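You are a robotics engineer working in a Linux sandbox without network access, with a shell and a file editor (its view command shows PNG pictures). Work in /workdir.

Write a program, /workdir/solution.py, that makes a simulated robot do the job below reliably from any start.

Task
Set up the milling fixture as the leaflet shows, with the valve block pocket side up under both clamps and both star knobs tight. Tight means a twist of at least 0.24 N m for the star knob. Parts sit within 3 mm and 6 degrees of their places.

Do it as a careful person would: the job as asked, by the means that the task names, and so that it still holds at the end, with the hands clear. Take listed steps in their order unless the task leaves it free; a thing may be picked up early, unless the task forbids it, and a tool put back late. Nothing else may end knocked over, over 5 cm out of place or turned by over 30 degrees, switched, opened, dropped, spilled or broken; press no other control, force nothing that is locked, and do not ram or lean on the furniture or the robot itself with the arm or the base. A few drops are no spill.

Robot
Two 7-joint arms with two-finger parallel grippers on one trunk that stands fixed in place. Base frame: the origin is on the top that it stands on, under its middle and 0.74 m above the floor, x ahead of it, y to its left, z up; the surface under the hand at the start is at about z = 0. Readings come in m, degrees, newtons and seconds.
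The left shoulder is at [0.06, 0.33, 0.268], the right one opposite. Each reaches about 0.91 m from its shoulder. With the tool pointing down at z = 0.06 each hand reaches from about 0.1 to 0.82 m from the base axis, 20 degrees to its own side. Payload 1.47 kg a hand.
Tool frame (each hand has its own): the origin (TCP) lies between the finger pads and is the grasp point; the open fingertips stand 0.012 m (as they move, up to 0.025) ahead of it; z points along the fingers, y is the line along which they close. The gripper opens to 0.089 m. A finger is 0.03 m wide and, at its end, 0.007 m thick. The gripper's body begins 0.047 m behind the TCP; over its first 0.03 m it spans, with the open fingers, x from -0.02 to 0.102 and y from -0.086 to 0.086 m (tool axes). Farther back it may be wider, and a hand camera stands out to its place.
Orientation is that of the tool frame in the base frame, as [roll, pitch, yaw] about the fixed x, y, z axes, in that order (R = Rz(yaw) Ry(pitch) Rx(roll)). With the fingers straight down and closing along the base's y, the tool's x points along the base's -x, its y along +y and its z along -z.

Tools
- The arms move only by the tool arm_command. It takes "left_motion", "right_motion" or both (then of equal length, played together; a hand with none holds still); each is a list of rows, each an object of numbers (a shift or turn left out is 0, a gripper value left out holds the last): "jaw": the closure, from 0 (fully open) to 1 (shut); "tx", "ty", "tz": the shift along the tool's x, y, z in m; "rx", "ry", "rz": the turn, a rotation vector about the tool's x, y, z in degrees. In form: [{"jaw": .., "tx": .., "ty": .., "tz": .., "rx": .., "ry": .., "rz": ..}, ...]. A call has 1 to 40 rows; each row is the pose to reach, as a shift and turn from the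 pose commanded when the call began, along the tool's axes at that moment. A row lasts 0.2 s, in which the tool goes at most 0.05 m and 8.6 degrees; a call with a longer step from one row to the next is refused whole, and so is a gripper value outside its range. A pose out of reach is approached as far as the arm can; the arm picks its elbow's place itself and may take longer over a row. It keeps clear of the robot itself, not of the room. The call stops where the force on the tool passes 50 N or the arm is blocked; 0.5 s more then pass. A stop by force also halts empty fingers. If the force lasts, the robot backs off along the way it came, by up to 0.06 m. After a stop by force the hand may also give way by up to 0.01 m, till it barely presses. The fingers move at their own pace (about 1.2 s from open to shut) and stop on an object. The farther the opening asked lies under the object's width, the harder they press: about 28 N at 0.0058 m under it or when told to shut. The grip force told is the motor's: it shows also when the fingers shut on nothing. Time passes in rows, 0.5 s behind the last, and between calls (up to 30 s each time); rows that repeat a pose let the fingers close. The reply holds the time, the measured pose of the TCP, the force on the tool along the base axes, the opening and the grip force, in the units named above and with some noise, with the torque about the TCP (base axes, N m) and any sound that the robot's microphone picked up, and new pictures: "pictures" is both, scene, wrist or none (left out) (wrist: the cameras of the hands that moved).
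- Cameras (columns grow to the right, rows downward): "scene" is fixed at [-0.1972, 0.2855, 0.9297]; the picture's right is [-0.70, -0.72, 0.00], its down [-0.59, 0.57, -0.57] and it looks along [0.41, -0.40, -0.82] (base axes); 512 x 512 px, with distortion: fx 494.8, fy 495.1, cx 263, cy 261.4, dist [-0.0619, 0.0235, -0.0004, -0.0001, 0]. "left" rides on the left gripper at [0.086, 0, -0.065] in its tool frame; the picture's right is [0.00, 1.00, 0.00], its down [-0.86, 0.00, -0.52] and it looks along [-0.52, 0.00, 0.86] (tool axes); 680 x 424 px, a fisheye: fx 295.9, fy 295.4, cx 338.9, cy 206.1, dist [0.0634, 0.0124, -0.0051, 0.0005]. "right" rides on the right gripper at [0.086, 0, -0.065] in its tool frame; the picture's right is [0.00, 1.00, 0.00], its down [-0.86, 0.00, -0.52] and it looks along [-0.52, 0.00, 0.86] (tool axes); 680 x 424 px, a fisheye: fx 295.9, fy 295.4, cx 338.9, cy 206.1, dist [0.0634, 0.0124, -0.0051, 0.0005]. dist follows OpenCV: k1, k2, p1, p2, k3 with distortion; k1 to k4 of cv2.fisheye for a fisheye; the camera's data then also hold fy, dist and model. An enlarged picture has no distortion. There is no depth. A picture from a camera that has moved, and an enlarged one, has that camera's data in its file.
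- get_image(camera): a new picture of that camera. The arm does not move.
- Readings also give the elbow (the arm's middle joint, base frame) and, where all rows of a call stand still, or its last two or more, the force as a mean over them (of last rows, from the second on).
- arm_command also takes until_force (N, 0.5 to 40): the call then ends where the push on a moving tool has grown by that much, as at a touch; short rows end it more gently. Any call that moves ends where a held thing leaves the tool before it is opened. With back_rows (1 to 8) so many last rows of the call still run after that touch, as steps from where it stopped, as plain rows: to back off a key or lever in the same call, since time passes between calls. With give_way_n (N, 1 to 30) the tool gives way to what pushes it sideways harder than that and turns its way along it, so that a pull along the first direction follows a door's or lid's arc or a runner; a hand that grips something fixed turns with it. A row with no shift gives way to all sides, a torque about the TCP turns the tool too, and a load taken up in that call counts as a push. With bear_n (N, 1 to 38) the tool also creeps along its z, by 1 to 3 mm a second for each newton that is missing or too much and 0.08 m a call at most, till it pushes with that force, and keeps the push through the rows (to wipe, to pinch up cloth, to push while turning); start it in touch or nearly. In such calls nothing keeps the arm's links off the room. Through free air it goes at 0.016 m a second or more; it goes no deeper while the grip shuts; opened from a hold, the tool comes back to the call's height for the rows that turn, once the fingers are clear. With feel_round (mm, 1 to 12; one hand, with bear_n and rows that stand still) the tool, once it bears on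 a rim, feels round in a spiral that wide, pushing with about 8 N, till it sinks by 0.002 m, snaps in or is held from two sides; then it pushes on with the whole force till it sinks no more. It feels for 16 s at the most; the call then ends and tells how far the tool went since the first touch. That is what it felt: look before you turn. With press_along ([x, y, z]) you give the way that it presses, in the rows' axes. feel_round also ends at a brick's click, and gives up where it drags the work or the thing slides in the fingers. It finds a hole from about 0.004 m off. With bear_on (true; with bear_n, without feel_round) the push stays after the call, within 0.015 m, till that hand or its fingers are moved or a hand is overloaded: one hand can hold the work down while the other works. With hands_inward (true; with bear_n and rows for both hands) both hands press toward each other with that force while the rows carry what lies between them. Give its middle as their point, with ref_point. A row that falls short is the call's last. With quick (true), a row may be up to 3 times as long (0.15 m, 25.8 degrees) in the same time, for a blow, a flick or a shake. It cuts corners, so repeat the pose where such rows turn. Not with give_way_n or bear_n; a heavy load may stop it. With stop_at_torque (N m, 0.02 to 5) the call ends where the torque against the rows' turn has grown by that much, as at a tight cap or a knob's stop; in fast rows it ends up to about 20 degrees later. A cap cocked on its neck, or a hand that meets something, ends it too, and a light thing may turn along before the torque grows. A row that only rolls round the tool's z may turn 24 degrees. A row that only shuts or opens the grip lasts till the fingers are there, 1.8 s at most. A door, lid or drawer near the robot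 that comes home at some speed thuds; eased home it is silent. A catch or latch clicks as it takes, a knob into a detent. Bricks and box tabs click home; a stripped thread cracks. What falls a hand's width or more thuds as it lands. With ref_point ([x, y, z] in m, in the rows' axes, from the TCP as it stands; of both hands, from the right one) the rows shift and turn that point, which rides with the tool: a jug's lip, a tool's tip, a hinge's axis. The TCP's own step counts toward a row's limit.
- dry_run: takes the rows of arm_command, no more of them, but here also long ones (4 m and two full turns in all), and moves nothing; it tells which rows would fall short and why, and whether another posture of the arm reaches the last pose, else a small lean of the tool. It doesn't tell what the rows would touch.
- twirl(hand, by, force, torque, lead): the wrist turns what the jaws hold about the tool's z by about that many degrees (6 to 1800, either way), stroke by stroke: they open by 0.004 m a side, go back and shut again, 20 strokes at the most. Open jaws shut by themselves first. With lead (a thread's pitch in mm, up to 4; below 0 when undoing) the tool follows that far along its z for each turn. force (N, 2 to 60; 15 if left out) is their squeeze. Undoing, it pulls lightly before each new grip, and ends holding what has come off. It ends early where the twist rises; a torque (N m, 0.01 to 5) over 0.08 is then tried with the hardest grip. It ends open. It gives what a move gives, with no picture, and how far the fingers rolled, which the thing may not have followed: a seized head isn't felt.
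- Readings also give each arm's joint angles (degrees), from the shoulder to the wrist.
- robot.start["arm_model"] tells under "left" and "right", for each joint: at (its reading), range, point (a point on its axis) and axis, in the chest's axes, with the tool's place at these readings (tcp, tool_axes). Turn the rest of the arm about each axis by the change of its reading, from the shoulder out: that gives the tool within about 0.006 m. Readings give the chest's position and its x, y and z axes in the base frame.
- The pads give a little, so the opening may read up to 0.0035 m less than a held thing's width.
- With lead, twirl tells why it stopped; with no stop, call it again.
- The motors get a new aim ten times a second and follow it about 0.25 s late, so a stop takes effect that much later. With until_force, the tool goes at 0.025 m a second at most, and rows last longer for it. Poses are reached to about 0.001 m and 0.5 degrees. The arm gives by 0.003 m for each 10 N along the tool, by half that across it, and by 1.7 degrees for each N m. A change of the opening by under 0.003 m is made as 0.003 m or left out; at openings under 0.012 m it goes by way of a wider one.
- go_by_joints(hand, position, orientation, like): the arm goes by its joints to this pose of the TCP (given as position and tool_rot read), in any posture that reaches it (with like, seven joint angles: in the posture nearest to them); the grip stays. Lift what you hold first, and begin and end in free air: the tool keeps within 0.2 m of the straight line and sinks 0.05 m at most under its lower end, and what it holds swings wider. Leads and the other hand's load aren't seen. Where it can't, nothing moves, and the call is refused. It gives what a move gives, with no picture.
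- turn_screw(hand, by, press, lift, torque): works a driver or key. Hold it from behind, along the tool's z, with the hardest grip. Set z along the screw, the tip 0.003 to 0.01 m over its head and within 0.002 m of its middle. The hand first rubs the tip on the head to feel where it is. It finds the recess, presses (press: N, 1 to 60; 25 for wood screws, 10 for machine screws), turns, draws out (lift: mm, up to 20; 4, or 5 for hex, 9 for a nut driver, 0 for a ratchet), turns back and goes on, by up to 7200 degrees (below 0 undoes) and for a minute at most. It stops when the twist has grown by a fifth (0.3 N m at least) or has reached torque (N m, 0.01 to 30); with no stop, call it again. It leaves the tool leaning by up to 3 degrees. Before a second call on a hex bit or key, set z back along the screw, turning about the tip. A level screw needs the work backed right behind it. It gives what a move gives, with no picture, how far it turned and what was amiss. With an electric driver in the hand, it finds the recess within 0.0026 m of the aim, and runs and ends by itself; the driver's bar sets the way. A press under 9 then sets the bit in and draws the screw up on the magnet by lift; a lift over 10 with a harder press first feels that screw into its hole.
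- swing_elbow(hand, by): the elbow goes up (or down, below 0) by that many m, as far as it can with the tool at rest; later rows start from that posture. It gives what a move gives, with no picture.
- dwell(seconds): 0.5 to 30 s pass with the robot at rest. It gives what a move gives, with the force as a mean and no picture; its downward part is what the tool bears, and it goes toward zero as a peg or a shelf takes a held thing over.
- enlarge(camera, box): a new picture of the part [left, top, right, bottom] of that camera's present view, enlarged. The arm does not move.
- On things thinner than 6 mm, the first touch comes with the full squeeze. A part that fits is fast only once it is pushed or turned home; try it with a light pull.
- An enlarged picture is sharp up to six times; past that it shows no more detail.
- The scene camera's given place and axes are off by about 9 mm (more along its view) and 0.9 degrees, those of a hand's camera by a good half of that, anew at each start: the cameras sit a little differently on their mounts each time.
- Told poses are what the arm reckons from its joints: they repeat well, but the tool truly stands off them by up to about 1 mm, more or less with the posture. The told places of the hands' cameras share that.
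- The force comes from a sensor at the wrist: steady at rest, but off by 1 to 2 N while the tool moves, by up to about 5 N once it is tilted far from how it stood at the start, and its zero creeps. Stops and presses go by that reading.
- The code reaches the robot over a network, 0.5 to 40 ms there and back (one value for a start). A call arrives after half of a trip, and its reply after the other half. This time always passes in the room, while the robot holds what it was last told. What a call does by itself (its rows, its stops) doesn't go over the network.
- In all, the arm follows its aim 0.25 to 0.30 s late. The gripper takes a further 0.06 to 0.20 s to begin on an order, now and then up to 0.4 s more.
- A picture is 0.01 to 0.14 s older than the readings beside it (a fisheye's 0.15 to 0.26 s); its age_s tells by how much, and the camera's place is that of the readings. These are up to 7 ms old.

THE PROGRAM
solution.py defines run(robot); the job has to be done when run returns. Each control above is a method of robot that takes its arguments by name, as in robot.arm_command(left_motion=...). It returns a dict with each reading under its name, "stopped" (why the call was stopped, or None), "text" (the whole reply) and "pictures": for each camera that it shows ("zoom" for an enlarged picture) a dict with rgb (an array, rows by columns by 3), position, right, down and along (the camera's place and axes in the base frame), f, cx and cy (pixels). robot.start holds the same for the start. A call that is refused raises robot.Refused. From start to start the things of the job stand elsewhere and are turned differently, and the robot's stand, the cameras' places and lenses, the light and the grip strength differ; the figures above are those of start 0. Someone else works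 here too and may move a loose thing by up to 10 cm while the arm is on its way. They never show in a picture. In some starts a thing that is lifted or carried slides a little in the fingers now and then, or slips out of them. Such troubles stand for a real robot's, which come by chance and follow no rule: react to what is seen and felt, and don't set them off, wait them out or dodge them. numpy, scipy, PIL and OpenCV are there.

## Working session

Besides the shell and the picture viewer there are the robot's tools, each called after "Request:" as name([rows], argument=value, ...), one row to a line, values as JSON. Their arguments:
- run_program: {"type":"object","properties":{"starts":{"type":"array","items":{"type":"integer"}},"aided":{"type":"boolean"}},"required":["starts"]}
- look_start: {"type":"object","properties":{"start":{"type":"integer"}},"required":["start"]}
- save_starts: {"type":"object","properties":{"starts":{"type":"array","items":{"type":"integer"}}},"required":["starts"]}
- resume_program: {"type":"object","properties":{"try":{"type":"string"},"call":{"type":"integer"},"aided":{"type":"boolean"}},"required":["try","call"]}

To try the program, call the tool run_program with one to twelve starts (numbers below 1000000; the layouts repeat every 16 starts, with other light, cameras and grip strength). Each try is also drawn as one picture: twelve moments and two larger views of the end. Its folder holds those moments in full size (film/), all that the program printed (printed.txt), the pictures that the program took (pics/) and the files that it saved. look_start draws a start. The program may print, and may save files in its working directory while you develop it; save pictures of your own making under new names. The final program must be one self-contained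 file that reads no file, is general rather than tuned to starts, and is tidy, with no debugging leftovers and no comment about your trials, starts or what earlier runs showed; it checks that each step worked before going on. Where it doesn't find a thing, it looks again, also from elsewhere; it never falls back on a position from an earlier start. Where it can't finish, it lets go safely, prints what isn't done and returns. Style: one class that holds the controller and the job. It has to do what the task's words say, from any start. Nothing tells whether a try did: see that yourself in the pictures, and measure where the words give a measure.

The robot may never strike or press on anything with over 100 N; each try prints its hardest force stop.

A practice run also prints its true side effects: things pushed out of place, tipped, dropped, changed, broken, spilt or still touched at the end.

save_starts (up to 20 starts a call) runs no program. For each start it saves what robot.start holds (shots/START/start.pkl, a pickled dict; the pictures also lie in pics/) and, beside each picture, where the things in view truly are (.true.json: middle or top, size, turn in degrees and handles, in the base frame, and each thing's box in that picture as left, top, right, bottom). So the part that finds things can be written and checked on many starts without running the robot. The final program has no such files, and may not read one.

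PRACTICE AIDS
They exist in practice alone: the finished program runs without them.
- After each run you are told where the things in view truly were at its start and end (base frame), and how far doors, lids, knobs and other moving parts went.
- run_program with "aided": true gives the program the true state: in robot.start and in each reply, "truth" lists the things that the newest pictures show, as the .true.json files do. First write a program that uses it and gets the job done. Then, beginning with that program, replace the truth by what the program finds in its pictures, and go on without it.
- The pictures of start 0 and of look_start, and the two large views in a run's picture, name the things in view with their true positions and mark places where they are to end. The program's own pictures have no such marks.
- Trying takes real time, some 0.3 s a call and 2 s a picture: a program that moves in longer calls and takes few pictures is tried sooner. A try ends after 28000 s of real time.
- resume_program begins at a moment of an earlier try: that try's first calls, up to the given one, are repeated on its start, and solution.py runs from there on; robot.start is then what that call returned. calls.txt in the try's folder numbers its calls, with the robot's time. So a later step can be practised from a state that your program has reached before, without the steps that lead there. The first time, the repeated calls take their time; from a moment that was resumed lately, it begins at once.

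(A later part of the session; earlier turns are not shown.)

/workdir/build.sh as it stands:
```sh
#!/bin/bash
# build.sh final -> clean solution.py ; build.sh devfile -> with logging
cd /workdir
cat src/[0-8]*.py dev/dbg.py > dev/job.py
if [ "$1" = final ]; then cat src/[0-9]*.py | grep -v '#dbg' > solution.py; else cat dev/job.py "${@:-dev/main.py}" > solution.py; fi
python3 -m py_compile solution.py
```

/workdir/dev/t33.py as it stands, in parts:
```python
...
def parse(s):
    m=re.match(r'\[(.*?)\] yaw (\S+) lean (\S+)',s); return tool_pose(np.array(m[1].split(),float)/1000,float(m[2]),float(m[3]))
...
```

```bash
cd /workdir; cat src/40_furniture.py src/42_parts.py
```

```text
    # ---------------------------------------------------------------------- plate, holder and leaflet

    def plan_view(self, view, height, step=1.5 * MM):
        """The bench as seen on a level plane: its colours, where they are valid, and the pixels' places."""
        x, y = np.meshgrid(np.arange(0.0, 0.62, step), np.arange(-0.85, 0.85, step))
        places = np.stack([x, y, np.full_like(x, height)], -1)
        pixels = self.project(view, places)
        return self.sample(self.colours(view), pixels), self.sample(self.unobstructed(view), pixels) > 0.99, places

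    def spot_plate(self, view):
        """The plate's pose from the pattern of its dark holes and screws, or None."""
        colours, valid, places = self.plan_view(view, PLATE_TOP * MM)
        light = cv2.GaussianBlur(colours[..., 0], (0, 0), 1.5)
        dark = cv2.morphologyEx(light, cv2.MORPH_BLACKHAT, np.ones((13, 13), np.uint8))
        dark = cv2.GaussianBlur(dark, (0, 0), 1.5) * cv2.erode(valid.astype(np.uint8), np.ones((9, 9), np.uint8))
        peaks = (dark == cv2.dilate(dark, np.ones((11, 11), np.uint8))) & (dark > 0.2) & (places[..., 0] < 0.45)
        spots = (places[peaks][:, :2] @ (1, 1j))[np.argsort(-dark[peaks])[:120]]
        pattern = PLATE_MARKS[:, :2] @ (1, 1j)
        best = (6.5, None)
        for a, b in zip(*np.nonzero(np.triu(np.abs(pattern[:, None] - pattern)) > 0.11)):
            ratio = (spots - spots[:, None]) / (pattern[b] - pattern[a])
            first, second = np.nonzero(np.abs(np.abs(ratio) - 1) < 0.05)
            if len(first):
                laid = spots[first, None] + ratio[first, second, None] * (pattern - pattern[a])
                scores = (1 - (np.abs(laid[..., None] - spots).min(2) / 0.006) ** 2).clip(0).sum(1)
                if scores.max() > best[0]:
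                    k = scores.argmax()
                    origin = spots[first[k]] - ratio[first[k], second[k]] * pattern[a]
                    best = (scores[k], pose((origin.real, origin.imag, 0), np.degrees(np.angle(ratio[first[k], second[k]]))))
        return best[1]

    def dark_disc(self, view, place, radius):
        """The pixel at the middle of a level dark disc near a place, or None if it isn't seen whole."""
        step = 0.2 * MM
        ticks = np.arange(-75, 76) * step
        pixels = self.project(view, place + np.stack([*np.meshgrid(ticks, ticks), np.zeros((151, 151))], -1))
        valid = self.sample(self.unobstructed(view), pixels) > 0.99
        if not valid[50:100, 50:100].all():
            return None
        light = np.exp(cv2.GaussianBlur(self.sample(self.colours(view), pixels)[..., 0], (0, 0), 1.0))
        dark = (light < (np.percentile(light[50:100, 50:100], 10) + np.median(light[valid])) / 2) | ~valid
        labels = cv2.connectedComponents(dark.astype(np.uint8))[1]
        label = np.bincount(labels[50:100, 50:100].ravel(), minlength=2)[1:].argmax() + 1
        rims = cv2.findContours((labels == label).astype(np.uint8), cv2.RETR_EXTERNAL, cv2.CHAIN_APPROX_NONE)[0]
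        if not rims or len(rims[0]) < 40:
            return None
        centre = cv2.fitEllipse(rims[0])[0]
        radii = norm(rims[0][:, 0] - centre) * step
        if abs(radii.mean() - radius) > 0.9 * MM or radii.std() > 0.3 * MM:
            return None
        return self.project(view, place + np.r_[(np.array(centre) - 75) * step, 0])

    def spot_holder(self, view):
        """The holder's pose from its blue top, or None unless all of it is in view."""
        colours, valid, places = self.plan_view(view, HOLDER_TOP * MM)
        blue = (colours[..., 1] < np.median(colours[valid][:, 1]) - 0.65) & valid
        count, labels, stats, _ = cv2.connectedComponentsWithStats(blue.astype(np.uint8))
        if count < 2:
            return None
        top = places[labels == 1 + stats[1:, cv2.CC_STAT_AREA].argmax()]
        (x, y), sides, yaw = cv2.minAreaRect(top[:, :2].astype(np.float32) * 1000)
        if norm(np.sort(sides) - (170, 210)) > 22:
            return None
        holder = self.thing("holder", None)
        starts = [pose((x * MM, y * MM, 0), yaw + 90 * (sides[1] > sides[0]) + half) for half in (0, 180)]
        frames = [self.refine([view], holder, self.sweep(view, holder, [start], np.eye(3)[:2], 0.014)[0][1],
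                              (8, 8, 4, 0, 0, 3), reach=5 * MM) for start in starts]
        return max(frames, key=lambda frame: self.match(view, holder, frame).score)

    def spot_leaflet(self, views):
        """The pose of the leaflet's sheet, which leans back behind the plate, and how well it matches."""
        leaflet = self.thing("leaflet", None)
        behind = self.plate.pose[:3, 3] * (1, 1, 0)
        frames = np.array([pose(behind + (x, y, 0), yaw, -LEAFLET_SLOPE) for x in np.arange(0.10, 0.33, 0.008)
                           for y in np.arange(-0.24, 0.24, 0.008) for yaw in np.arange(-16, 17, 2.0)])
        scores = np.zeros(len(frames))
        for view in views:
            outline = self.outline(view, leaflet, frames[len(frames) // 2], limit=60)
            pixels, normals = self.drawn(view, outline, frames)
            scores += (self.agreement(view, pixels, normals, 1) * self.openness(view, leaflet, pixels)).mean(1)
        found = []
        for k in np.argsort(-scores)[:6]:
            frame = self.refine(views, leaflet, frames[k], (10, 10, 3, 0, 1, 3), reach=0.008)
            matches = [self.match(view, leaflet, frame) for view in views]
            found.append((sum(m.score * m.share for m in matches) / max(sum(m.share for m in matches), 0.8), frame))
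        return max(found, key=lambda entry: entry[0])

    def calibrate(self, hand, views):
        """Finds how a hand's camera truly sits, and with it the plate, from views of the plate's holes."""
        seen = []
        for view in views:
            frame = self.spot_plate(view)
            if frame is not None:
                discs = [(mark[:3], self.dark_disc(view, apply(frame, mark[:3]), mark[3])) for mark in PLATE_MARKS]
                discs = [disc for disc in discs if disc[1] is not None]
                if len(discs) >= 5:
                    seen.append((view, *map(np.array, zip(*discs))))
        if len(seen) < 3:
            return False
        flat = pose(self.plate.pose[:3, 3] * (1, 1, 0), heading(self.plate.pose[:3, 0]))
        spread = np.r_[[6 * MM] * 3, [0.012] * 3, 0.02, 0.02, 0.5 * MM, 0.002, 0.002, 0.05,
                       np.tile([0.3 * MM] * 3 + [0.0006] * 3, len(seen))]

        def misses(values):
            errors = values[12:].reshape(-1, 6)
            return np.concatenate([(self.pixels(view.lens, apply(inverse(view.told @ twist(error) @ twist(values[:6]))
                                                                 @ flat @ twist(values[6:12]), marks)) - pixels).ravel() / 0.4
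                                   for (view, marks, pixels), error in zip(seen, errors)] + [values / spread])

        fit = least_squares(misses, np.zeros(len(spread)), x_scale=spread)
        fit = least_squares(misses, fit.x, x_scale=spread, loss="soft_l1", f_scale=2)
        if np.median(np.abs(fit.fun)) > 1.5:
            return False
        self.mount_errors[hand] = twist(fit.x[:6])
        self.plates[hand] = self.plate.pose = flat @ twist(fit.x[6:12])
        self.calibrated.add(hand)
        return True

    # ---------------------------------------------------------------------------------- loose parts

    def bench_mask(self, view):
        """Where a picture shows the bench, the plate or the holder."""
        if "bench" not in view.cache:
            mask = self.blank(view)
            for thing in self.body + [self.leaflet]:
                self.paint(view, mask, thing.pose, thing.shape.corners)
            x, y, _ = self.on_level(view, np.dstack(np.indices(mask.shape)[::-1]), 0.02).transpose(2, 0, 1)
            mask[(x < 0) | (x > self.wall - 0.03) | (np.abs(y - self.plate.pose[1, 3]) > BENCH_HALF_WIDTH)] = 1
            view.cache["bench"] = (cv2.dilate(mask, np.ones((11, 11), np.uint8)) == 0) & (self.unobstructed(view) > 0)
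        return view.cache["bench"]

    def silhouette(self, view, thing, margin=0.0, clouds=None):
        """The pixels that a thing covers, grown or shrunk by a margin in m."""
        mask = self.paint(view, self.blank(view), thing.pose, thing.shape.corners if clouds is None else clouds)
        margin *= self.scale(view, middle(thing))
        if margin < 0:
            return cv2.distanceTransform(mask, cv2.DIST_L2, 3) > -margin
        return cv2.distanceTransform(1 - mask, cv2.DIST_L2, 3) <= margin

    def foreground(self, view):
        """The pixels whose colour marks a part: red, yellow, or greyer than the bench or the holder."""
        if "foreground" in view.cache:
            return view.cache["foreground"]
        colours = cv2.GaussianBlur(self.colours(view), (0, 0), 2)
        seen = self.bench_mask(view)
        bare = seen & ~self.silhouette(view, self.plate, 3 * MM) & ~self.silhouette(view, self.holder, 3 * MM)
        if bare.mean() > 0.1:
            self.bench_colours[view.hand] = np.median(colours[bare], 0)
        usual = self.bench_colours.get(view.hand, np.median(colours, (0, 1)))
        plain = (bare & (norm((colours - usual)[..., 1:]) < 0.15))[..., None]
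        local = cv2.resize(np.dstack([(colours - usual) * plain, plain]).astype(np.float32), (64, 64), interpolation=cv2.INTER_AREA)
        local = cv2.resize(cv2.GaussianBlur(local, (0, 0), 5), plain.shape[1::-1])
        light, warm, green = (colours - usual - local[..., :3] / (local[..., 3:] + 0.01)).transpose(2, 0, 1)
        grey = bare & (warm < -0.065)
        top = seen & self.silhouette(view, self.holder, -3 * MM, self.holder.shape.corners[:1])
        if top.any():
            grey |= top & (warm > np.median(warm[top]) + 0.3) & (light > np.median(light[top]) - 0.1)
        marks = [apply(pose(mark[:3]), ring(mark[3] + 3 * MM, 0)) for mark in PLATE_MARKS]
        top = seen & self.silhouette(view, self.plate, -4 * MM, [self.plate.shape.corners[0] * (1, 1, 0) + UP * PLATE_TOP * MM])
        top &= ~self.silhouette(view, self.plate, 2.5 * MM, self.plate.shape.corners[1:] + marks)
        grey |= top & (cv2.dilate(self.edge_map(view, 0).strength, np.ones((5, 5), np.uint8)) > 3)
        red, yellow = seen & (warm > 0.25) & (green < -0.35), seen & (green > 0.17)
        view.cache["foreground"] = Record(red=red, yellow=yellow, grey=grey & ~red & ~yellow, light=light)
        return view.cache["foreground"]

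    def placings(self, view, part, pixel, turn):
        """Groups of poses in which a part seen at a pixel may rest: on the bench, the plate or the holder."""
        heights = [0.0]
        for thing, top in ((self.plate, PLATE_TOP * MM), (self.holder, HOLDER_TOP * MM)):
            place = apply(inverse(thing.pose), self.on_level(view, pixel, top + 0.01))
            outside = np.max(np.abs(place[:2]) - thing.shape.hull[:, :2].max(0))
            heights = heights * int(outside > -0.03) + [top] * int(outside < 0.8 * part.shape.reach)
        for tilt in RESTS[part.kind]:
            period = 180 if part.kind in REVERSIBLE and tilt else 360 if tilt % 180 else PERIODS.get(part.kind, 1)
            for height in heights:
                level = apply(resting(part.kind, (0, 0, height), 0, tilt), part.shape.hull)[:, 2].max()
                place = np.r_[self.on_level(view, pixel, level)[:2], height]
                yield [resting(part.kind, place, yaw, tilt) for yaw in range(0, period, turn)]

    def pinpoint(self, views, thing, frame, others, span=5 * MM):
        """A part's pose on its support, from a rough one."""
        pivot = pose(apply(frame, thing.shape.middle))
        turns = np.arange(-9, 10, 3) if thing.kind in PERIODS or abs(frame[2, 2]) < 0.9 else (0,)
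        frames = [pivot @ pose(yaw=turn) @ inverse(pivot) @ frame for turn in turns]
        step = max(span / 12, 1.3 / self.scale(views[0], pivot[:3, 3]))
        found = self.sweep(views[0], thing, frames, np.eye(3)[:2], span, others, step)
        spread = (2, 2, 1, 1.5, 1.5, 3) if thing.leaning else (2, 2, 0.2, 0, 0, 3 * (len(turns) > 1))
        return self.refine(views, thing, found[0][1], spread, others, 1.5 * MM) if found else frame

    def stands(self, part, others):
        """Whether a part has something under its middle, and reaches into nothing."""
        lowest = apply(part.pose, part.shape.hull)[:, 2].min()
        return abs(lowest - self.support(middle(part))) < 3 * MM and max(overlap(part, other) for other in others) < 3.5 * MM

    def phantom(self, part):
        """Whether a hand has already reached in vain for such a part at that place."""
        return any(kind == part.kind and norm(place - middle(part)) < 0.008 for kind, place in self.phantoms)

    def identify(self, view, blob, others, second=None):
        """The part that best accounts for a blob, if need be with a second view of it; None if none does."""
        guesses = []
        for kind in blob.kinds:
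            part, lost = self.thing(kind, None), self.hunting and kind in self.missing()
            span = max(0.014, (0.95 if lost else 0.8) * part.shape.reach)
            for frames in self.placings(view, part, blob.pixel, 6 if lost else 12):
                found = self.sweep(view, part, frames, np.eye(3)[:2], span, others, span / 22 if lost else None, blob.pixel)
                guesses += [(score + 0.15 * lost, self.thing(kind, frame)) for score, frame in found[:2 if len(frames) > 9 else 1]]
            for x, y in {"washer": HOLDER_PEGS, "thin pin": HOLDER_HOLES}.get(kind, ()):
                height = PEG_TOP if kind == "washer" else HOLDER_FLOOR
                guesses.append((1.0, self.thing(kind, self.holder.pose @ pose(np.array([x, y, height]) * MM))))
        guesses = [(score, part) for score, part in guesses
                   if score > 0.2 and self.silhouette(view, part, 5 * MM)[blob.pixel[::-1]] and not self.phantom(part)]
        parts = []
        for score, part in sorted(guesses, key=lambda guess: -guess[0])[:12]:
            part.stowed = score == 1.0
            part.pose = self.pinpoint([view], part, part.pose, others)
            if (part.stowed or self.stands(part, others)) and self.weigh(part, view, blob, others, second):
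                parts.append(part)
        return max(parts, key=lambda part: part.merit, default=None)

    def weigh(self, part, view, blob, others, second):
        """Gives a guessed part its merit; false if too little of it is in view."""
        part.match = self.match(view, part, part.pose, others)
        if part.match.share < 0.35:
            return False
        cover = self.silhouette(view, part, 1.5 * MM)[blob.mask].mean()
        part.merit = part.match.score + 0.4 * cover + 0.04 * np.log(part.match.length + 1) + 0.05 * part.stowed - 0.08 * part.leaning
        if second:
            backing = self.match(second, part, self.pinpoint([second], part, part.pose, others, 3 * MM), others)
            part.merit += 0.7 * min(1, 2 * backing.share) * (backing.score - 0.5)
        log('      guess', part.kind, part.pose[2, :3].round(2), middle(part), part.match, cover, part.merit)  #dbg
        return True

    def leanings(self, view, kind, pixel):
        """Poses of every slant for a part seen at a pixel: low down, and on the fixture if that is near."""
        near = distance(self.plate.shape.solids, apply(inverse(self.plate.pose), self.on_level(view, pixel, 0.04))) < 0.03
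        period = PERIODS.get(kind, 1)
        for tilt in range(0, 91 if kind in REVERSIBLE else 181, 18):
            for spin in np.linspace(0, period, int(period * np.sin(np.radians(tilt)) / 91 + 1) * (4 if period == 360 and tilt % 180 else 1), endpoint=False):
                for yaw in range(0, 360 if tilt % 180 else period, 12):
                    for level in (0.005, 0.045)[:1 + near]:
                        frame = resting(kind, (0, 0, level), yaw, tilt, spin)
                        centre = apply(frame, SHAPES[kind].middle)
                        yield shifted(frame, self.on_level(view, pixel, centre[2]) - centre)

    def identify_leaning(self, view, blob, others, second, kind):
        """A part of a given kind, lying or leaning in any way, that accounts for a blob in two views; or None."""
        part, guesses, parts = self.thing(kind, None), [], []
        span = max(0.014, 0.9 * part.shape.reach)
        found = self.sweep(view, part, list(self.leanings(view, kind, blob.pixel)), np.eye(3)[:2], span, (), span / 11, blob.pixel)
        for score, frame in found[:60]:
            ray = unit(apply(frame, part.shape.middle) - self.camera(view)[:3, 3])
            aside = 0.1 * unit(np.cross(ray, frame[:3, 3] - self.camera(second)[:3, 3]))
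            guesses += [(score + backing, frame) for backing, frame in self.sweep(second, part, [frame], (ray, aside), 0.03, (), span / 14)]
        for _, frame in sorted(guesses, key=lambda guess: -guess[0])[:12]:
            for reach in (0.12 * span, 2 * MM):
                frame = self.refine([view, second], part, frame, (5, 5, 8, 10, 10, 6), others, reach)
            guess = self.thing(kind, frame)
            guess.leaning = True
            depth = max(-apply(frame, part.shape.hull)[:, 2].min(), *(overlap(guess, other) for other in others))
            if abs(depth) < 5 * MM and not self.phantom(guess) and self.weigh(guess, view, blob, others, second):
                parts.append(guess)
        return max(parts, key=lambda part: part.merit, default=None)

    def recognise(self, view, blob, second):
        """The part that a blob surely is, or None.  A lost part, which may lie in any way, takes a second view."""
        others = [self.plate, self.holder] + self.parts
        if second is None:
            part = blob.whole and not self.hunting and self.identify(view, blob, others)
            plain = part and (part.stowed or part.kind in ("knob", "button", "clamp", "block"))
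            return part if plain and part.match.score > 0.75 else None
        found = list(filter(None, [self.identify(view, blob, others, second)]))
        if self.hunting and not any(part.merit > 1.5 for part in found):
            found += filter(None, [self.identify_leaning(view, blob, others, second, kind) for kind in sorted(self.missing())
                                   if COLOURS.get(kind, "grey") == blob.colour])
        found = [part for part in found if part.match.score > 0.45 and part.merit > (1.0 if part.leaning else 0.85)]
        return max(found, key=lambda part: part.merit, default=None)

    def accounted(self, view, part):
        """The pixels whose marks a known part accounts for; of a broad part in its seat, only those along its edges."""
        if not (part.seated and part.kind in ("block", "clamp")):
            return self.silhouette(view, part, 4 * MM)
        edges = apply(part.pose, self.outline(view, part, part.pose, limit=2000).points)
        mask, radius = self.blank(view), int(4 * MM * self.scale(view, middle(part)))
        for pixel in np.clip(self.project(view, edges), -2e4, 2e4):
            cv2.circle(mask, tuple(map(int, pixel)), radius, 1, -1)
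        return mask > 0

    def blobs(self, view):
        """The marked patches of a view that no known part accounts for, one by one, with the kinds they may be."""
        marked = self.foreground(view)
        rest = marked.red | marked.yellow | marked.grey
        inner = cv2.distanceTransform(np.pad(self.unobstructed(view), 1).astype(np.uint8), cv2.DIST_L2, 3)[1:-1, 1:-1]
        scale = self.scale(view, self.on_level(view, np.array(rest.shape[::-1]) / 2, 0.02)) * MM
        explained = []
        for _ in range(16):
            for part in self.parts:
                if not any(part is other for other in explained) and not (self.held and part is self.held.part):
                    rest &= ~self.accounted(view, part)
                    explained.append(part)
            _, peak, _, pixel = cv2.minMaxLoc(cv2.GaussianBlur(rest.astype(np.float32), (0, 0), 3 * scale) * rest)
            if peak < 0.25:
                return
            colour = next(name for name in ("red", "yellow", "grey") if vars(marked)[name][pixel[::-1]])
            labels = cv2.connectedComponents((rest & vars(marked)[colour]).astype(np.uint8))[1]
            mask = labels == labels[pixel[::-1]]
            depth = cv2.distanceTransform(mask.astype(np.uint8), cv2.DIST_L2, 3)
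            core = np.argwhere(depth > 0.8 * depth.max())[:, ::-1]
            pixel = tuple(map(int, core[norm(core - core.mean(0)).argmin()]))
            area, dark = mask.sum() / scale ** 2, np.median(marked.light[mask]) < -0.15
            sized = {"clamp": area > 400 and dark, "block": area > 900, "knob": True, "button": True}
            kinds = [kind for kind in RESTS if COLOURS.get(kind, "grey") == colour and sized.get(kind, area < 2500)
                     and (self.surplus(kind) < 0 or self.loose(kind))]
            count = len(self.parts)
            yield Record(view=view, pixel=pixel, mask=mask, colour=colour, kinds=kinds, area=area,
                         whole=inner[mask].min() > 3, place=self.on_level(view, pixel, 0.025))
            if len(self.parts) == count or not self.silhouette(view, self.parts[-1], 4 * MM)[pixel[::-1]]:
                rest &= ~mask
```

```bash
cd /workdir; cat src/45_survey.py
```

```text
    # --------------------------------------------------------------------------------------- survey

    def look_from(self, viewpoints, points=None):
        """A picture from the first of the viewpoints that a hand gets to, or None."""
        for viewpoint in viewpoints[:4]:
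            if self.travel(viewpoint.hand, viewpoint.tool):
                return self.photograph(viewpoint.hand, points)
        return None

    @staticmethod
    def unlike(viewpoints, yaws):
        """Viewpoints in an order that puts those last which look from about the given sides."""
        return sorted(viewpoints, key=lambda v: v.cost + sum(1.8 * np.exp(-(wrap(yaw_and_lean(v.tool)[0] - yaw) / 65) ** 2)
                                                             for yaw in yaws))

    def overview(self, y, hands=HANDS):
        return self.look_from(self.viewpoints(np.array([0.31, y, 0]), 0.55, 0, hands, lowest=0.36))

    def calibrate_on_plate(self, hand):
        """Looks at the plate from different sides and distances until the hand's camera is calibrated."""
        views, yaws = [], []
        for k, (along, span, slant) in enumerate(CALIBRATION_VIEWS):
            target = apply(self.plate.pose, (along, 0, PLATE_TOP * MM))
            viewpoints = self.unlike(self.viewpoints(target, span, slant, [hand], lowest=0.15), yaws)
            view = self.look_from(viewpoints, apply(self.plate.pose, self.plate.shape.hull))
            if view:
                views.append(view)
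                yaws.append(yaw_and_lean(view.tool)[0])
            if k >= 4 and self.calibrate(hand, views):
                return

    def find_holder(self, views):
        """Finds the holder in the given overviews, or else in new ones."""
        middle_y = self.plate.pose[1, 3]
        for view in [*views, -0.3, 0.3, 0.0, -0.45, 0.45]:
            if isinstance(view, float):
                view = self.overview(np.clip(middle_y + view, -0.6, 0.6))
            frame = view and self.spot_holder(view)
            if frame is not None:
                self.holder = self.thing("holder", pose(frame[:3, 3] * (1, 1, 0), heading(frame[:3, 0])))
                return
        raise Unfinished("the parts holder was not found")

    def survey(self):
        """Finds the plate, the leaflet and the holder, and calibrates both cameras."""
        for hand in HANDS:
            self.move(hand, shifted(self.tool(hand), UP * max(0.0, 0.33 - self.tool(hand)[2, 3])))
        views = []
        for hand in HANDS * 2:
            side = np.sign(self.bases[hand][1])
            for y in (0.1, -0.15, 0.35) if self.plate is None else ():
                views.append(self.overview(side * y, [hand]))
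                frame = views[-1] and self.spot_plate(views[-1])
                if frame is not None:
                    self.plate = self.thing("plate", frame)
                    break
            if self.plate and hand not in self.calibrated:
                behind = self.plate.pose[:3, 3] * (1, 1, 0) + (0.16, 0, 0)
                self.leaflet = self.thing("leaflet", pose(behind, 0, -LEAFLET_SLOPE))
                views.append(self.overview(self.plate.pose[1, 3] + 0.1 * side, [hand]))
                self.calibrate_on_plate(hand)
        if len(self.calibrated) < 2:
            raise Unfinished("the base plate was not found")
        self.wall = self.plate.pose[0, 3] + WALL_BEHIND_PLATE
        views = [Record(**{**vars(view), "cache": {}}) for view in views if view]
        score, frame = self.spot_leaflet(views)
        for y in (0.0, -0.2, 0.2):
            if score < 0.7:
                views += filter(None, [self.overview(self.plate.pose[1, 3] + y)])
                score, frame = self.spot_leaflet(views)
        self.leaflet.pose = frame
        self.find_holder(views[::-1])
        log('survey', self.plates, 'leaflet', score, frame[:3, 3], 'holder', self.holder.pose[:3, 3])  #dbg

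    def study(self, view, second=None):
        """Takes note of the parts that a view shows; `second` is an earlier view of the place looked at."""
        if self.match(view, self.holder, self.holder.pose).share > 0.55:
            frame = self.refine([view], self.holder, self.holder.pose, (3, 3, 0, 0, 0, 1), self.parts, 4 * MM)
            if self.match(view, self.holder, frame, self.parts).score > 0.55:
                self.holder.pose = frame
        marked = self.foreground(view)
        for part in self.loose():
            mask = self.silhouette(view, part, 1.5 * MM)
            if (self.match(view, part, part.pose, self.things()).share > 0.9 and self.bench_mask(view)[mask].all()
                    and (marked.red | marked.yellow | marked.grey)[mask].mean() < 0.01):
                log('  gone', part.kind, middle(part))  #dbg
                self.forget(part)
        for blob in self.blobs(view):
            aimed = second is not None and norm(blob.place - second.place) < 0.04
            part = self.recognise(view, blob, second.view if aimed else None)
            log('  blob', blob.place, round(blob.area), blob.whole, aimed, part and (part.kind, round(part.pose[2, 2], 2), middle(part), part.match.score, part.merit, part.leaning))  #dbg
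            if part:
                self.parts.append(part)
                if self.surplus(part.kind) > 0:
                    self.forget(min(self.loose(part.kind), key=lambda other: other.merit))
            else:
                self.doubt(blob, aimed)
        for other in [view] + [doubt.view for doubt in self.doubts]:
            other.cache = {key: other.cache[key] for key in ("open", "bench") if key in other.cache}

    def doubt(self, blob, looked):
        """Keeps a blob that is not understood for a closer look."""
        same = next((doubt for doubt in self.doubts if norm(doubt.place - blob.place) < 0.03), None)
        if same is None:
            blob.looks = []
            self.doubts.append(blob)
        elif blob.whole and (looked or not same.whole):
            vars(same).update(vars(blob))

    def explains(self, part, doubt, strict):
        """Whether a doubtful blob may belong to a known part beside it; if strict, the part has to cover it."""
        return (doubt.colour in ("grey", COLOURS.get(part.kind))
                and distance(part.shape.solids, apply(inverse(part.pose), doubt.place)) < 0.012
                and (not strict or self.covers(doubt.view, part, part.pose, doubt.pixel)[0]))

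    def inspect(self, doubt):
        """A close, slanting look at a doubtful blob, from a side not tried yet."""
        target = doubt.place * (1, 1, 0) + UP * 0.015
        viewpoints = self.unlike(self.viewpoints(target, 0.27, 24), doubt.looks)
        large = doubt.area > 900 or not doubt.whole or self.hunting and "block" in self.missing()
        view = self.look_from(viewpoints, target + ring(0.1 if large else 0.06, 0))
        doubt.looks.append(yaw_and_lean(view.tool)[0] if view else 0.0)
        if view:
            self.study(view, Record(**vars(doubt)))

    def loose(self, kind=None):
        return [part for part in self.parts if not part.seated and kind in (None, part.kind)
                and not (self.held and part is self.held.part)]

    def forget(self, part):
        self.parts = [other for other in self.parts if other is not part]

    def surplus(self, kind):
        return sum(part.kind == kind for part in self.parts) - sum(seat[0] == kind for seat in SEATS)

    def missing(self):
        return {kind for kind in RESTS if self.surplus(kind) < 0}

    def search(self, focus, spread, pictures=34):
        """Looks over the bench, first round a focus, until no part is missing."""
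        grid = np.array([(x, self.plate.pose[1, 3] + y, 0.02) for x in np.arange(0.02, self.wall - 0.06, 0.02)
                         for y in np.arange(0.03 - BENCH_HALF_WIDTH, BENCH_HALF_WIDTH - 0.02, 0.02)])
        grid = grid[np.min([distance(thing.shape.solids, apply(inverse(thing.pose), grid))
                            for thing in self.body + [self.leaflet]], 0) > 0.01]
        prior = 0.02 + np.exp(-norm((grid - focus)[:, :2] / spread) ** 2 / 2)
        nearby = (norm(grid[::3, None] - grid) < 0.15) * prior
        unseen, here = np.ones(len(grid)), focus
        self.doubts = []
        for _ in range(pictures):
            if not self.missing():
                return
            late = unseen @ prior < 0.05 * prior.sum()
            pending = [doubt for doubt in self.doubts if len(doubt.looks) < (3 if late else 1)
                       and not any(self.explains(part, doubt, late) for part in self.parts)]
            close = [doubt for doubt in pending if doubt.whole or unseen[norm(grid - doubt.place).argmin()] < 0.3
                     or unseen @ prior < 0.15 * prior.sum()]
            if close:
                doubt = min(close, key=lambda doubt: norm(doubt.place - here) + len(doubt.looks))
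                log('inspect', doubt.place)  #dbg
                self.inspect(doubt)
                continue
            here = grid[::3][np.argmax(nearby @ unseen * np.exp(-norm(grid[::3] - here)))] * (1, 1, 0)
            log('tile', here, unseen @ prior / prior.sum(), self.missing())  #dbg
            view = self.look_from(self.viewpoints(here, 0.44, lowest=0.2), here + ring(0.175, 0))
            unseen[norm(grid - here) < 0.12] *= 0.5
            if view:
                self.study(view)
                inner = cv2.erode(np.pad(self.unobstructed(view), 1), np.ones((61, 61), np.uint8))[1:-1, 1:-1]
                unseen *= 1 - 0.97 * self.sample(inner * self.bench_mask(view), self.project(view, grid)[None])[0]
```

```bash
cd /workdir; ./build.sh final; wc solution.py; awk 'length>120' solution.py | wc -l;  awk 'length>125' solution.py | wc -l; awk 'length>130' solution.py | wc -l; cat > tmp/unused.py <<'EOF'
import ast,re,collections
src=open('/workdir/solution.py').read(); tree=ast.parse(src)
loads=collections.Counter(); attrs=collections.Counter(); stores=collections.Counter(); kw=collections.Counter()
for n in ast.walk(tree):
    if isinstance(n,ast.Name) and isinstance(n.ctx,ast.Load): loads[n.id]+=1
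    if isinstance(n,ast.Attribute):
        (attrs if isinstance(n.ctx,ast.Load) else stores)[n.attr]+=1
    if isinstance(n,ast.Call) and getattr(n.func,'id','')=='Record':
        for k in n.keywords:
            if k.arg: stores[k.arg]+=1
for n in tree.body:
    if isinstance(n,ast.FunctionDef) and not loads[n.name]: print('unused func',n.name)
    if isinstance(n,ast.Assign):
        for t in n.targets:
            if not loads[t.id]: print('unused const',t.id)
    if isinstance(n,(ast.Import,ast.ImportFrom)):
        for a in n.names:
            if not loads[a.asname or a.name]: print('unused import',a.name)
    if isinstance(n,ast.ClassDef):
        for m in n.body:
            if isinstance(m,ast.FunctionDef) and not attrs[m.name]: print('unused method',m.name)
for a in stores:
    if not attrs[a]: print('attr never read',a)
for f in ast.walk(tree):
    if isinstance(f,ast.FunctionDef):
        L={n.id for n in ast.walk(f) if isinstance(n,ast.Name) and isinstance(n.ctx,ast.Load)}
        S={n.id for n in ast.walk(f) if isinstance(n,ast.Name) and isinstance(n.ctx,ast.Store)}|{a.arg for a in f.args.args}
        if S-L-{'_'}: print('unused local in',f.name,S-L-{'_'})
import builtins
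top={n.name for n in tree.body if isinstance(n,(ast.FunctionDef,ast.ClassDef))}|{t.id for n in tree.body if isinstance(n,ast.Assign) for t in n.targets}|{a.asname or a.name for n in tree.body if isinstance(n,(ast.Import,ast.ImportFrom)) for a in n.names}
for f in [n for n in tree.body if isinstance(n,ast.FunctionDef)]+[m for n in tree.body if isinstance(n,ast.ClassDef) for m in n.body if isinstance(m,ast.FunctionDef)]:
    S={n.id for n in ast.walk(f) if isinstance(n,ast.Name) and isinstance(n.ctx,ast.Store)}|{a.arg for n in ast.walk(f) if isinstance(n,ast.arguments) for a in n.args+[x for x in (n.vararg,n.kwarg) if x]}|{n.name for n in ast.walk(f) if isinstance(n,(ast.FunctionDef,ast.ExceptHandler))}
    for n in ast.walk(f):
        if isinstance(n,ast.Name) and isinstance(n.ctx,ast.Load) and n.id not in S|top and not hasattr(builtins,n.id): print('undefined',f.name,n.id)
meth={m.name for n in tree.body if isinstance(n,ast.ClassDef) for m in n.body if isinstance(m,ast.FunctionDef)}
for n in ast.walk(tree):
    if isinstance(n,ast.Attribute) and getattr(n.value,'id','')=='self' and n.attr not in meth and not stores[n.attr]: print('unknown self.',n.attr)
EOF
python3 tmp/unused.py; python3 -c "import black" ; python3 -c "import yapf"; python3 -c "import autopep8"; awk 'length>120 {print NR": "length": "$0}' solution.py
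```

```text
  2245  15221 128045 solution.py
70
32
17
unused method __init__
unused func run
unused local in blank {'self'}
unused local in styles {'self'}
undefined lathe at
204: 134: PLATE_MARKS = np.array([(x, y, PLATE_TOP, r) for x, y, r in PLATE_HOLES] + [(x, y, PLATE_TOP + 1, 6.3) for x, y in PLATE_SCREWS]) * MM
239: 122:                              *(ring(r, z, lobes=1.87) for r, z in ((15.2, 14.6), (17.8, 17.2), (17.8, 25.2), (16, 28.1))),
278: 122:          ("knob", (84, 0, 84), 0, STUD_TOP - 84), ("knob", (-84, 0, 84), 0, STUD_TOP - 84), ("ball", (0, -56, 17), 0, 13))
287: 129:     return [grip(length, (-2, 0, 2), range(-2, 3), pose((0, 0, length * MM / 2), tilt=tilt) @ pose(tilt=-90) @ pose(yaw=90), 2.5)
304: 127:     "clamp": [grip(28, range(-37, 24, 4), range(1, 12), pose(yaw=0)), grip(28, range(-23, 38, 4), range(1, 12), pose(yaw=180))]
316: 122:     return shifted(frame, np.asarray(place) - np.r_[apply(frame, model.middle)[:2], apply(frame, model.hull)[:, 2].min()])
325: 139:     return -min(distance(b.shape.solids, apply(inverse(b.pose) @ a.pose, np.r_[a.shape.skin, a.shape.points[::7], [a.shape.middle]])).min()
425: 121:             step[:, :3, :3] = Rotation.from_rotvec(np.radians(angles[:, k] - model["at"][k])[:, None] * axis).as_matrix()
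451: 121:             step = np.linalg.solve(slope @ slope.transpose(0, 2, 1) + 2e-4 * np.eye(6), slope @ error[..., None])[..., 0]
455: 125:         share = outside / np.where(angles < EASY_JOINTS[0], EASY_JOINTS[0] - SAFE_JOINTS[0], SAFE_JOINTS[1] - EASY_JOINTS[1])
498: 128:         return [self.room(hand, placed(tools, cloud), ignore, table or k == 1) for k, cloud in enumerate(self.hand_points(gap))]
501: 122:         """How far the hand's body is, at each tool pose, from the tips and corners of the fixture and the other parts."""
502: 128:         tips = np.concatenate([apply(thing.pose, thing.shape.hull) for thing in [self.plate] + self.parts if thing is not part])
536: 124:         return [dict(zip(("tx", "ty", "tz", "rx", "ry", "rz"), map(float, np.r_[s[:3], np.degrees(s[3:])]))) for s in steps]
555: 124:             path = self.spaced([start] + path, 1.15 * stride, 8.3) if len(path) > 1 else self.spaced([start] + path, stride)
597: 121:                 for first, second in ((0, 0), (None, 0), (0, None), (0.07, 0.07), (0.16, 0.16), (0.5, 0.5))[5 * tucked:]]
668: 123:         """Takes a hand to a pose in free air, by the joints if the way is wide or the arm stalls; true if it got there."""
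680: 122:                 if self.move(hand, route.first, stride) or stalled and self.by_joints(hand, route.first, route.joints[0]):
722: 123:         frame[:3, :3] = Rotation.from_matrix(np.array([picture["right"], picture["down"], picture["along"]]).T).as_matrix()
779: 127:             costs += 0.4 * np.abs(wrap(np.array([yaw_and_lean(t)[0] for t in tools]) - yaw_and_lean(self.tool(hand))[0])) / 180
840: 135:             mask = self.paint(view, self.blank(view), view.tool, [box_points(b, 10) for b in finger_boxes(view.gap) + [HAND_BOXES[0]]])
848: 121:             rim = norm(self.pixels(view.lens, np.array([np.tan(LENS_FIELD), 0, 1])) - (view.lens["cx"], view.lens["cy"]))
874: 124:             if blocker is not thing and norm(middle(blocker) - frame[:3, 3]) < blocker.shape.reach + 2 * model.reach + 0.05:
952: 122:             return Record(points=np.zeros((0, 3)), normals=np.zeros((0, 2)), pixels=np.zeros((0, 2)), weights=np.zeros(0))
956: 131:         tensor = self.sample(self.edge_map(view, level).tensor, (pixels[:, None] + ticks[:, None] * normals[:, None]) / 2 ** level)
964: 128:         offset = ticks[best] + (ticks[1] - ticks[0]) * np.clip(0.5 * (before - after) / (before - 2 * at + after - 1e-9), -1, 1)
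983: 133:                 return np.concatenate([((self.project(view, apply(frame, hit.points)) - hit.pixels) * hit.normals).sum(1) / (0.3 * r)
991: 130:                 change = -np.linalg.solve(slope.T * trust @ slope + np.eye(len(spread)), slope.T * trust @ miss + values / spread)
1033: 125:                     best = (scores[k], pose((origin.real, origin.imag, 0), np.degrees(np.angle(ratio[first[k], second[k]]))))
1111: 126:                                                                  @ flat @ twist(values[6:12]), marks)) - pixels).ravel() / 0.4
1155: 132:         local = cv2.resize(np.dstack([(colours - usual) * plain, plain]).astype(np.float32), (64, 64), interpolation=cv2.INTER_AREA)
1163: 128:         top = seen & self.silhouette(view, self.plate, -4 * MM, [self.plate.shape.corners[0] * (1, 1, 0) + UP * PLATE_TOP * MM])
1197: 125:         return abs(lowest - self.support(middle(part))) < 3 * MM and max(overlap(part, other) for other in others) < 3.5 * MM
1210: 124:                 found = self.sweep(view, part, frames, np.eye(3)[:2], span, others, span / 22 if lost else None, blob.pixel)
1211: 131:                 guesses += [(score + 0.15 * lost, self.thing(kind, frame)) for score, frame in found[:2 if len(frames) > 9 else 1]]
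1231: 133:         part.merit = part.match.score + 0.4 * cover + 0.04 * np.log(part.match.length + 1) + 0.05 * part.stowed - 0.08 * part.leaning
1239: 122:         near = distance(self.plate.shape.solids, apply(inverse(self.plate.pose), self.on_level(view, pixel, 0.04))) < 0.03
1242: 157:             for spin in np.linspace(0, period, int(period * np.sin(np.radians(tilt)) / 91 + 1) * (4 if period == 360 and tilt % 180 else 1), endpoint=False):
1253: 131:         found = self.sweep(view, part, list(self.leanings(view, kind, blob.pixel)), np.eye(3)[:2], span, (), span / 11, blob.pixel)
1257: 140:             guesses += [(score + backing, frame) for backing, frame in self.sweep(second, part, [frame], (ray, aside), 0.03, (), span / 14)]
1277: 125:             found += filter(None, [self.identify_leaning(view, blob, others, second, kind) for kind in sorted(self.missing())
1335: 123:         return sorted(viewpoints, key=lambda v: v.cost + sum(1.8 * np.exp(-(wrap(yaw_and_lean(v.tool)[0] - yaw) / 65) ** 2)
1548: 121:                             if distance(thing.shape.solids[:1], apply(inverse(thing.pose), np.r_[place[:2], 0.01])) < 0])
1568: 126:                 turned = np.degrees(np.arccos(((np.einsum("nij,ij->n", tools[:, :3, :3], tool[:3, :3]) - 1) / 2).clip(-1, 1)))
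1588: 145:             beside = self.room(hand, np.concatenate([fingers + UP * 4 * MM, fingers + UP * lift, fingers + 0.04 * back], 1), [part], table=False)
1610: 122:                 for frames, extra, way in ((sources, np.zeros(len(sources)), lift), (goal.frames, goal.costs, goal.lift)):
1624: 126:                 for style in self.styles(part, grip, lean, *(end.frames[k] for end, k in zip(ends, least)), floors, thorough):
1631: 122:             if distance(part.shape.solids, apply(inverse(style.in_hand), self.hand_points(grip.width)[1])).min() < 2 * MM:
1641: 121:                     choice = self.best_pose(hand, part, end.frames @ inverse(style.in_hand), end.costs[hand], grip.width,
1670: 125:         return Record(frames=np.array(frames), costs=np.zeros(len(frames)), lift=seat.depth + HOVER, upright=knob, seat=seat)
1678: 136:         spots = np.array([(x, self.plate.pose[1, 3] + y, 0.0) for x in np.arange(0.2, 0.53, 0.02) for y in np.arange(-0.5, 0.51, 0.02)])
1708: 130:             tools = np.array([backed(tool_pose(place + UP * 0.01, heading(frame[:3, 2] - 0.01 * frame[:3, 0]) + turn, lean), 0.02)
1743: 123:                 courses.append((way, lengths[gains.argmax()], -60 * gains.max() + 0.6 * abs(np.sin(np.radians(2 * turn)))))
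1746: 125:         for k, (lean, side, share) in enumerate(np.random.default_rng(0).uniform((-40, -7, 0.12), (40, 7, 0.78), (4000, 3))):
1757: 122:             path = [shifted(tools[k], UP * 0.04)] + [shifted(tools[k], ways[k] * share) for share in np.linspace(0, 1, 6)]
1806: 136:         clear = (self.clearance(hand, tools, opening)[0] > 0.012) & (np.arange(0.025, 0.09, 0.005) + ahead > fingertip(opening) + 0.012)
1822: 124:         if self.feel_to(held.hand, shifted(tool, UP * height), 8 if on_stud else 25, (1.5 if on_stud else 4) * MM) > 5 * MM:
1895: 133:             in_hand = moved(rough, self.settle(views, held.part, lambda values: [view.tool @ moved(rough, values) for view in views],
1902: 122:             for way, span, turns in ((self.camera(view)[:3, 1], 3 * MM, range(-4, 5, 2)), (UP, 0.012, range(-60, 61, 4))):
1904: 125:                 found = self.sweep(view, held.part, frames, (way, view.tool[:3, 1] * 2 * MM / span), span, others, span / 15)
1926: 131:             choice.view = self.close_up(held.hand, held.part, self.tool(held.hand) @ held.in_hand, 0.008, [mouth + ring(0.014, 0)])
1930: 123:                 self.measure_hold([choice.view, self.close_up(held.hand, held.part, self.tool(held.hand) @ before, 0.012)])
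1968: 133:         frames = [self.refine([view], part, frame, (0.6, 0.6, 1.5, 0.5, 0.5, 3), others) for frame in frames[:len(frames) // 40 + 3]]
1969: 126:         match, frame = max(((self.match(view, part, frame, others), frame) for frame in frames), key=lambda fit: fit[0].score)
1982: 121:         frames = [self.plate.pose @ shifted(tip, -UP * sunk) @ pose(yaw=side, tilt=tilt) @ pose(yaw=yaw - side) @ hanging
1998: 122:         """Close pictures of a part, and of the space up to a rise above it, from two sides as far as they are reached."""
2003: 121:             views += filter(None, [self.look_from(self.unlike(self.viewpoints(middle(part), 0.2, slant), yaws), points)])
2051: 123:         short = (self.tool(hand) @ self.held.in_hand @ pose(part.shape.middle))[2, 3] - apply(target, part.shape.middle)[2]
2085: 126:             held.part.seated = (self.screw_down if seat.kind == "knob" else self.press_in)(held.hand, held.part, target, seat)
2107: 127:             for other in sorted(near, key=lambda other: distance(other.shape.solids, apply(inverse(other.pose), cloud)).min()):Traceback (most recent call last):
  File "<string>", line 1, in <module>
    import black
ModuleNotFoundError: No module named 'black'
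Traceback (most recent call last):
  File "<string>", line 1, in <module>
    import yapf
ModuleNotFoundError: No module named 'yapf'
Traceback (most recent call last):
  File "<string>", line 1, in <module>
    import autopep8
ModuleNotFoundError: No module named 'autopep8'
```

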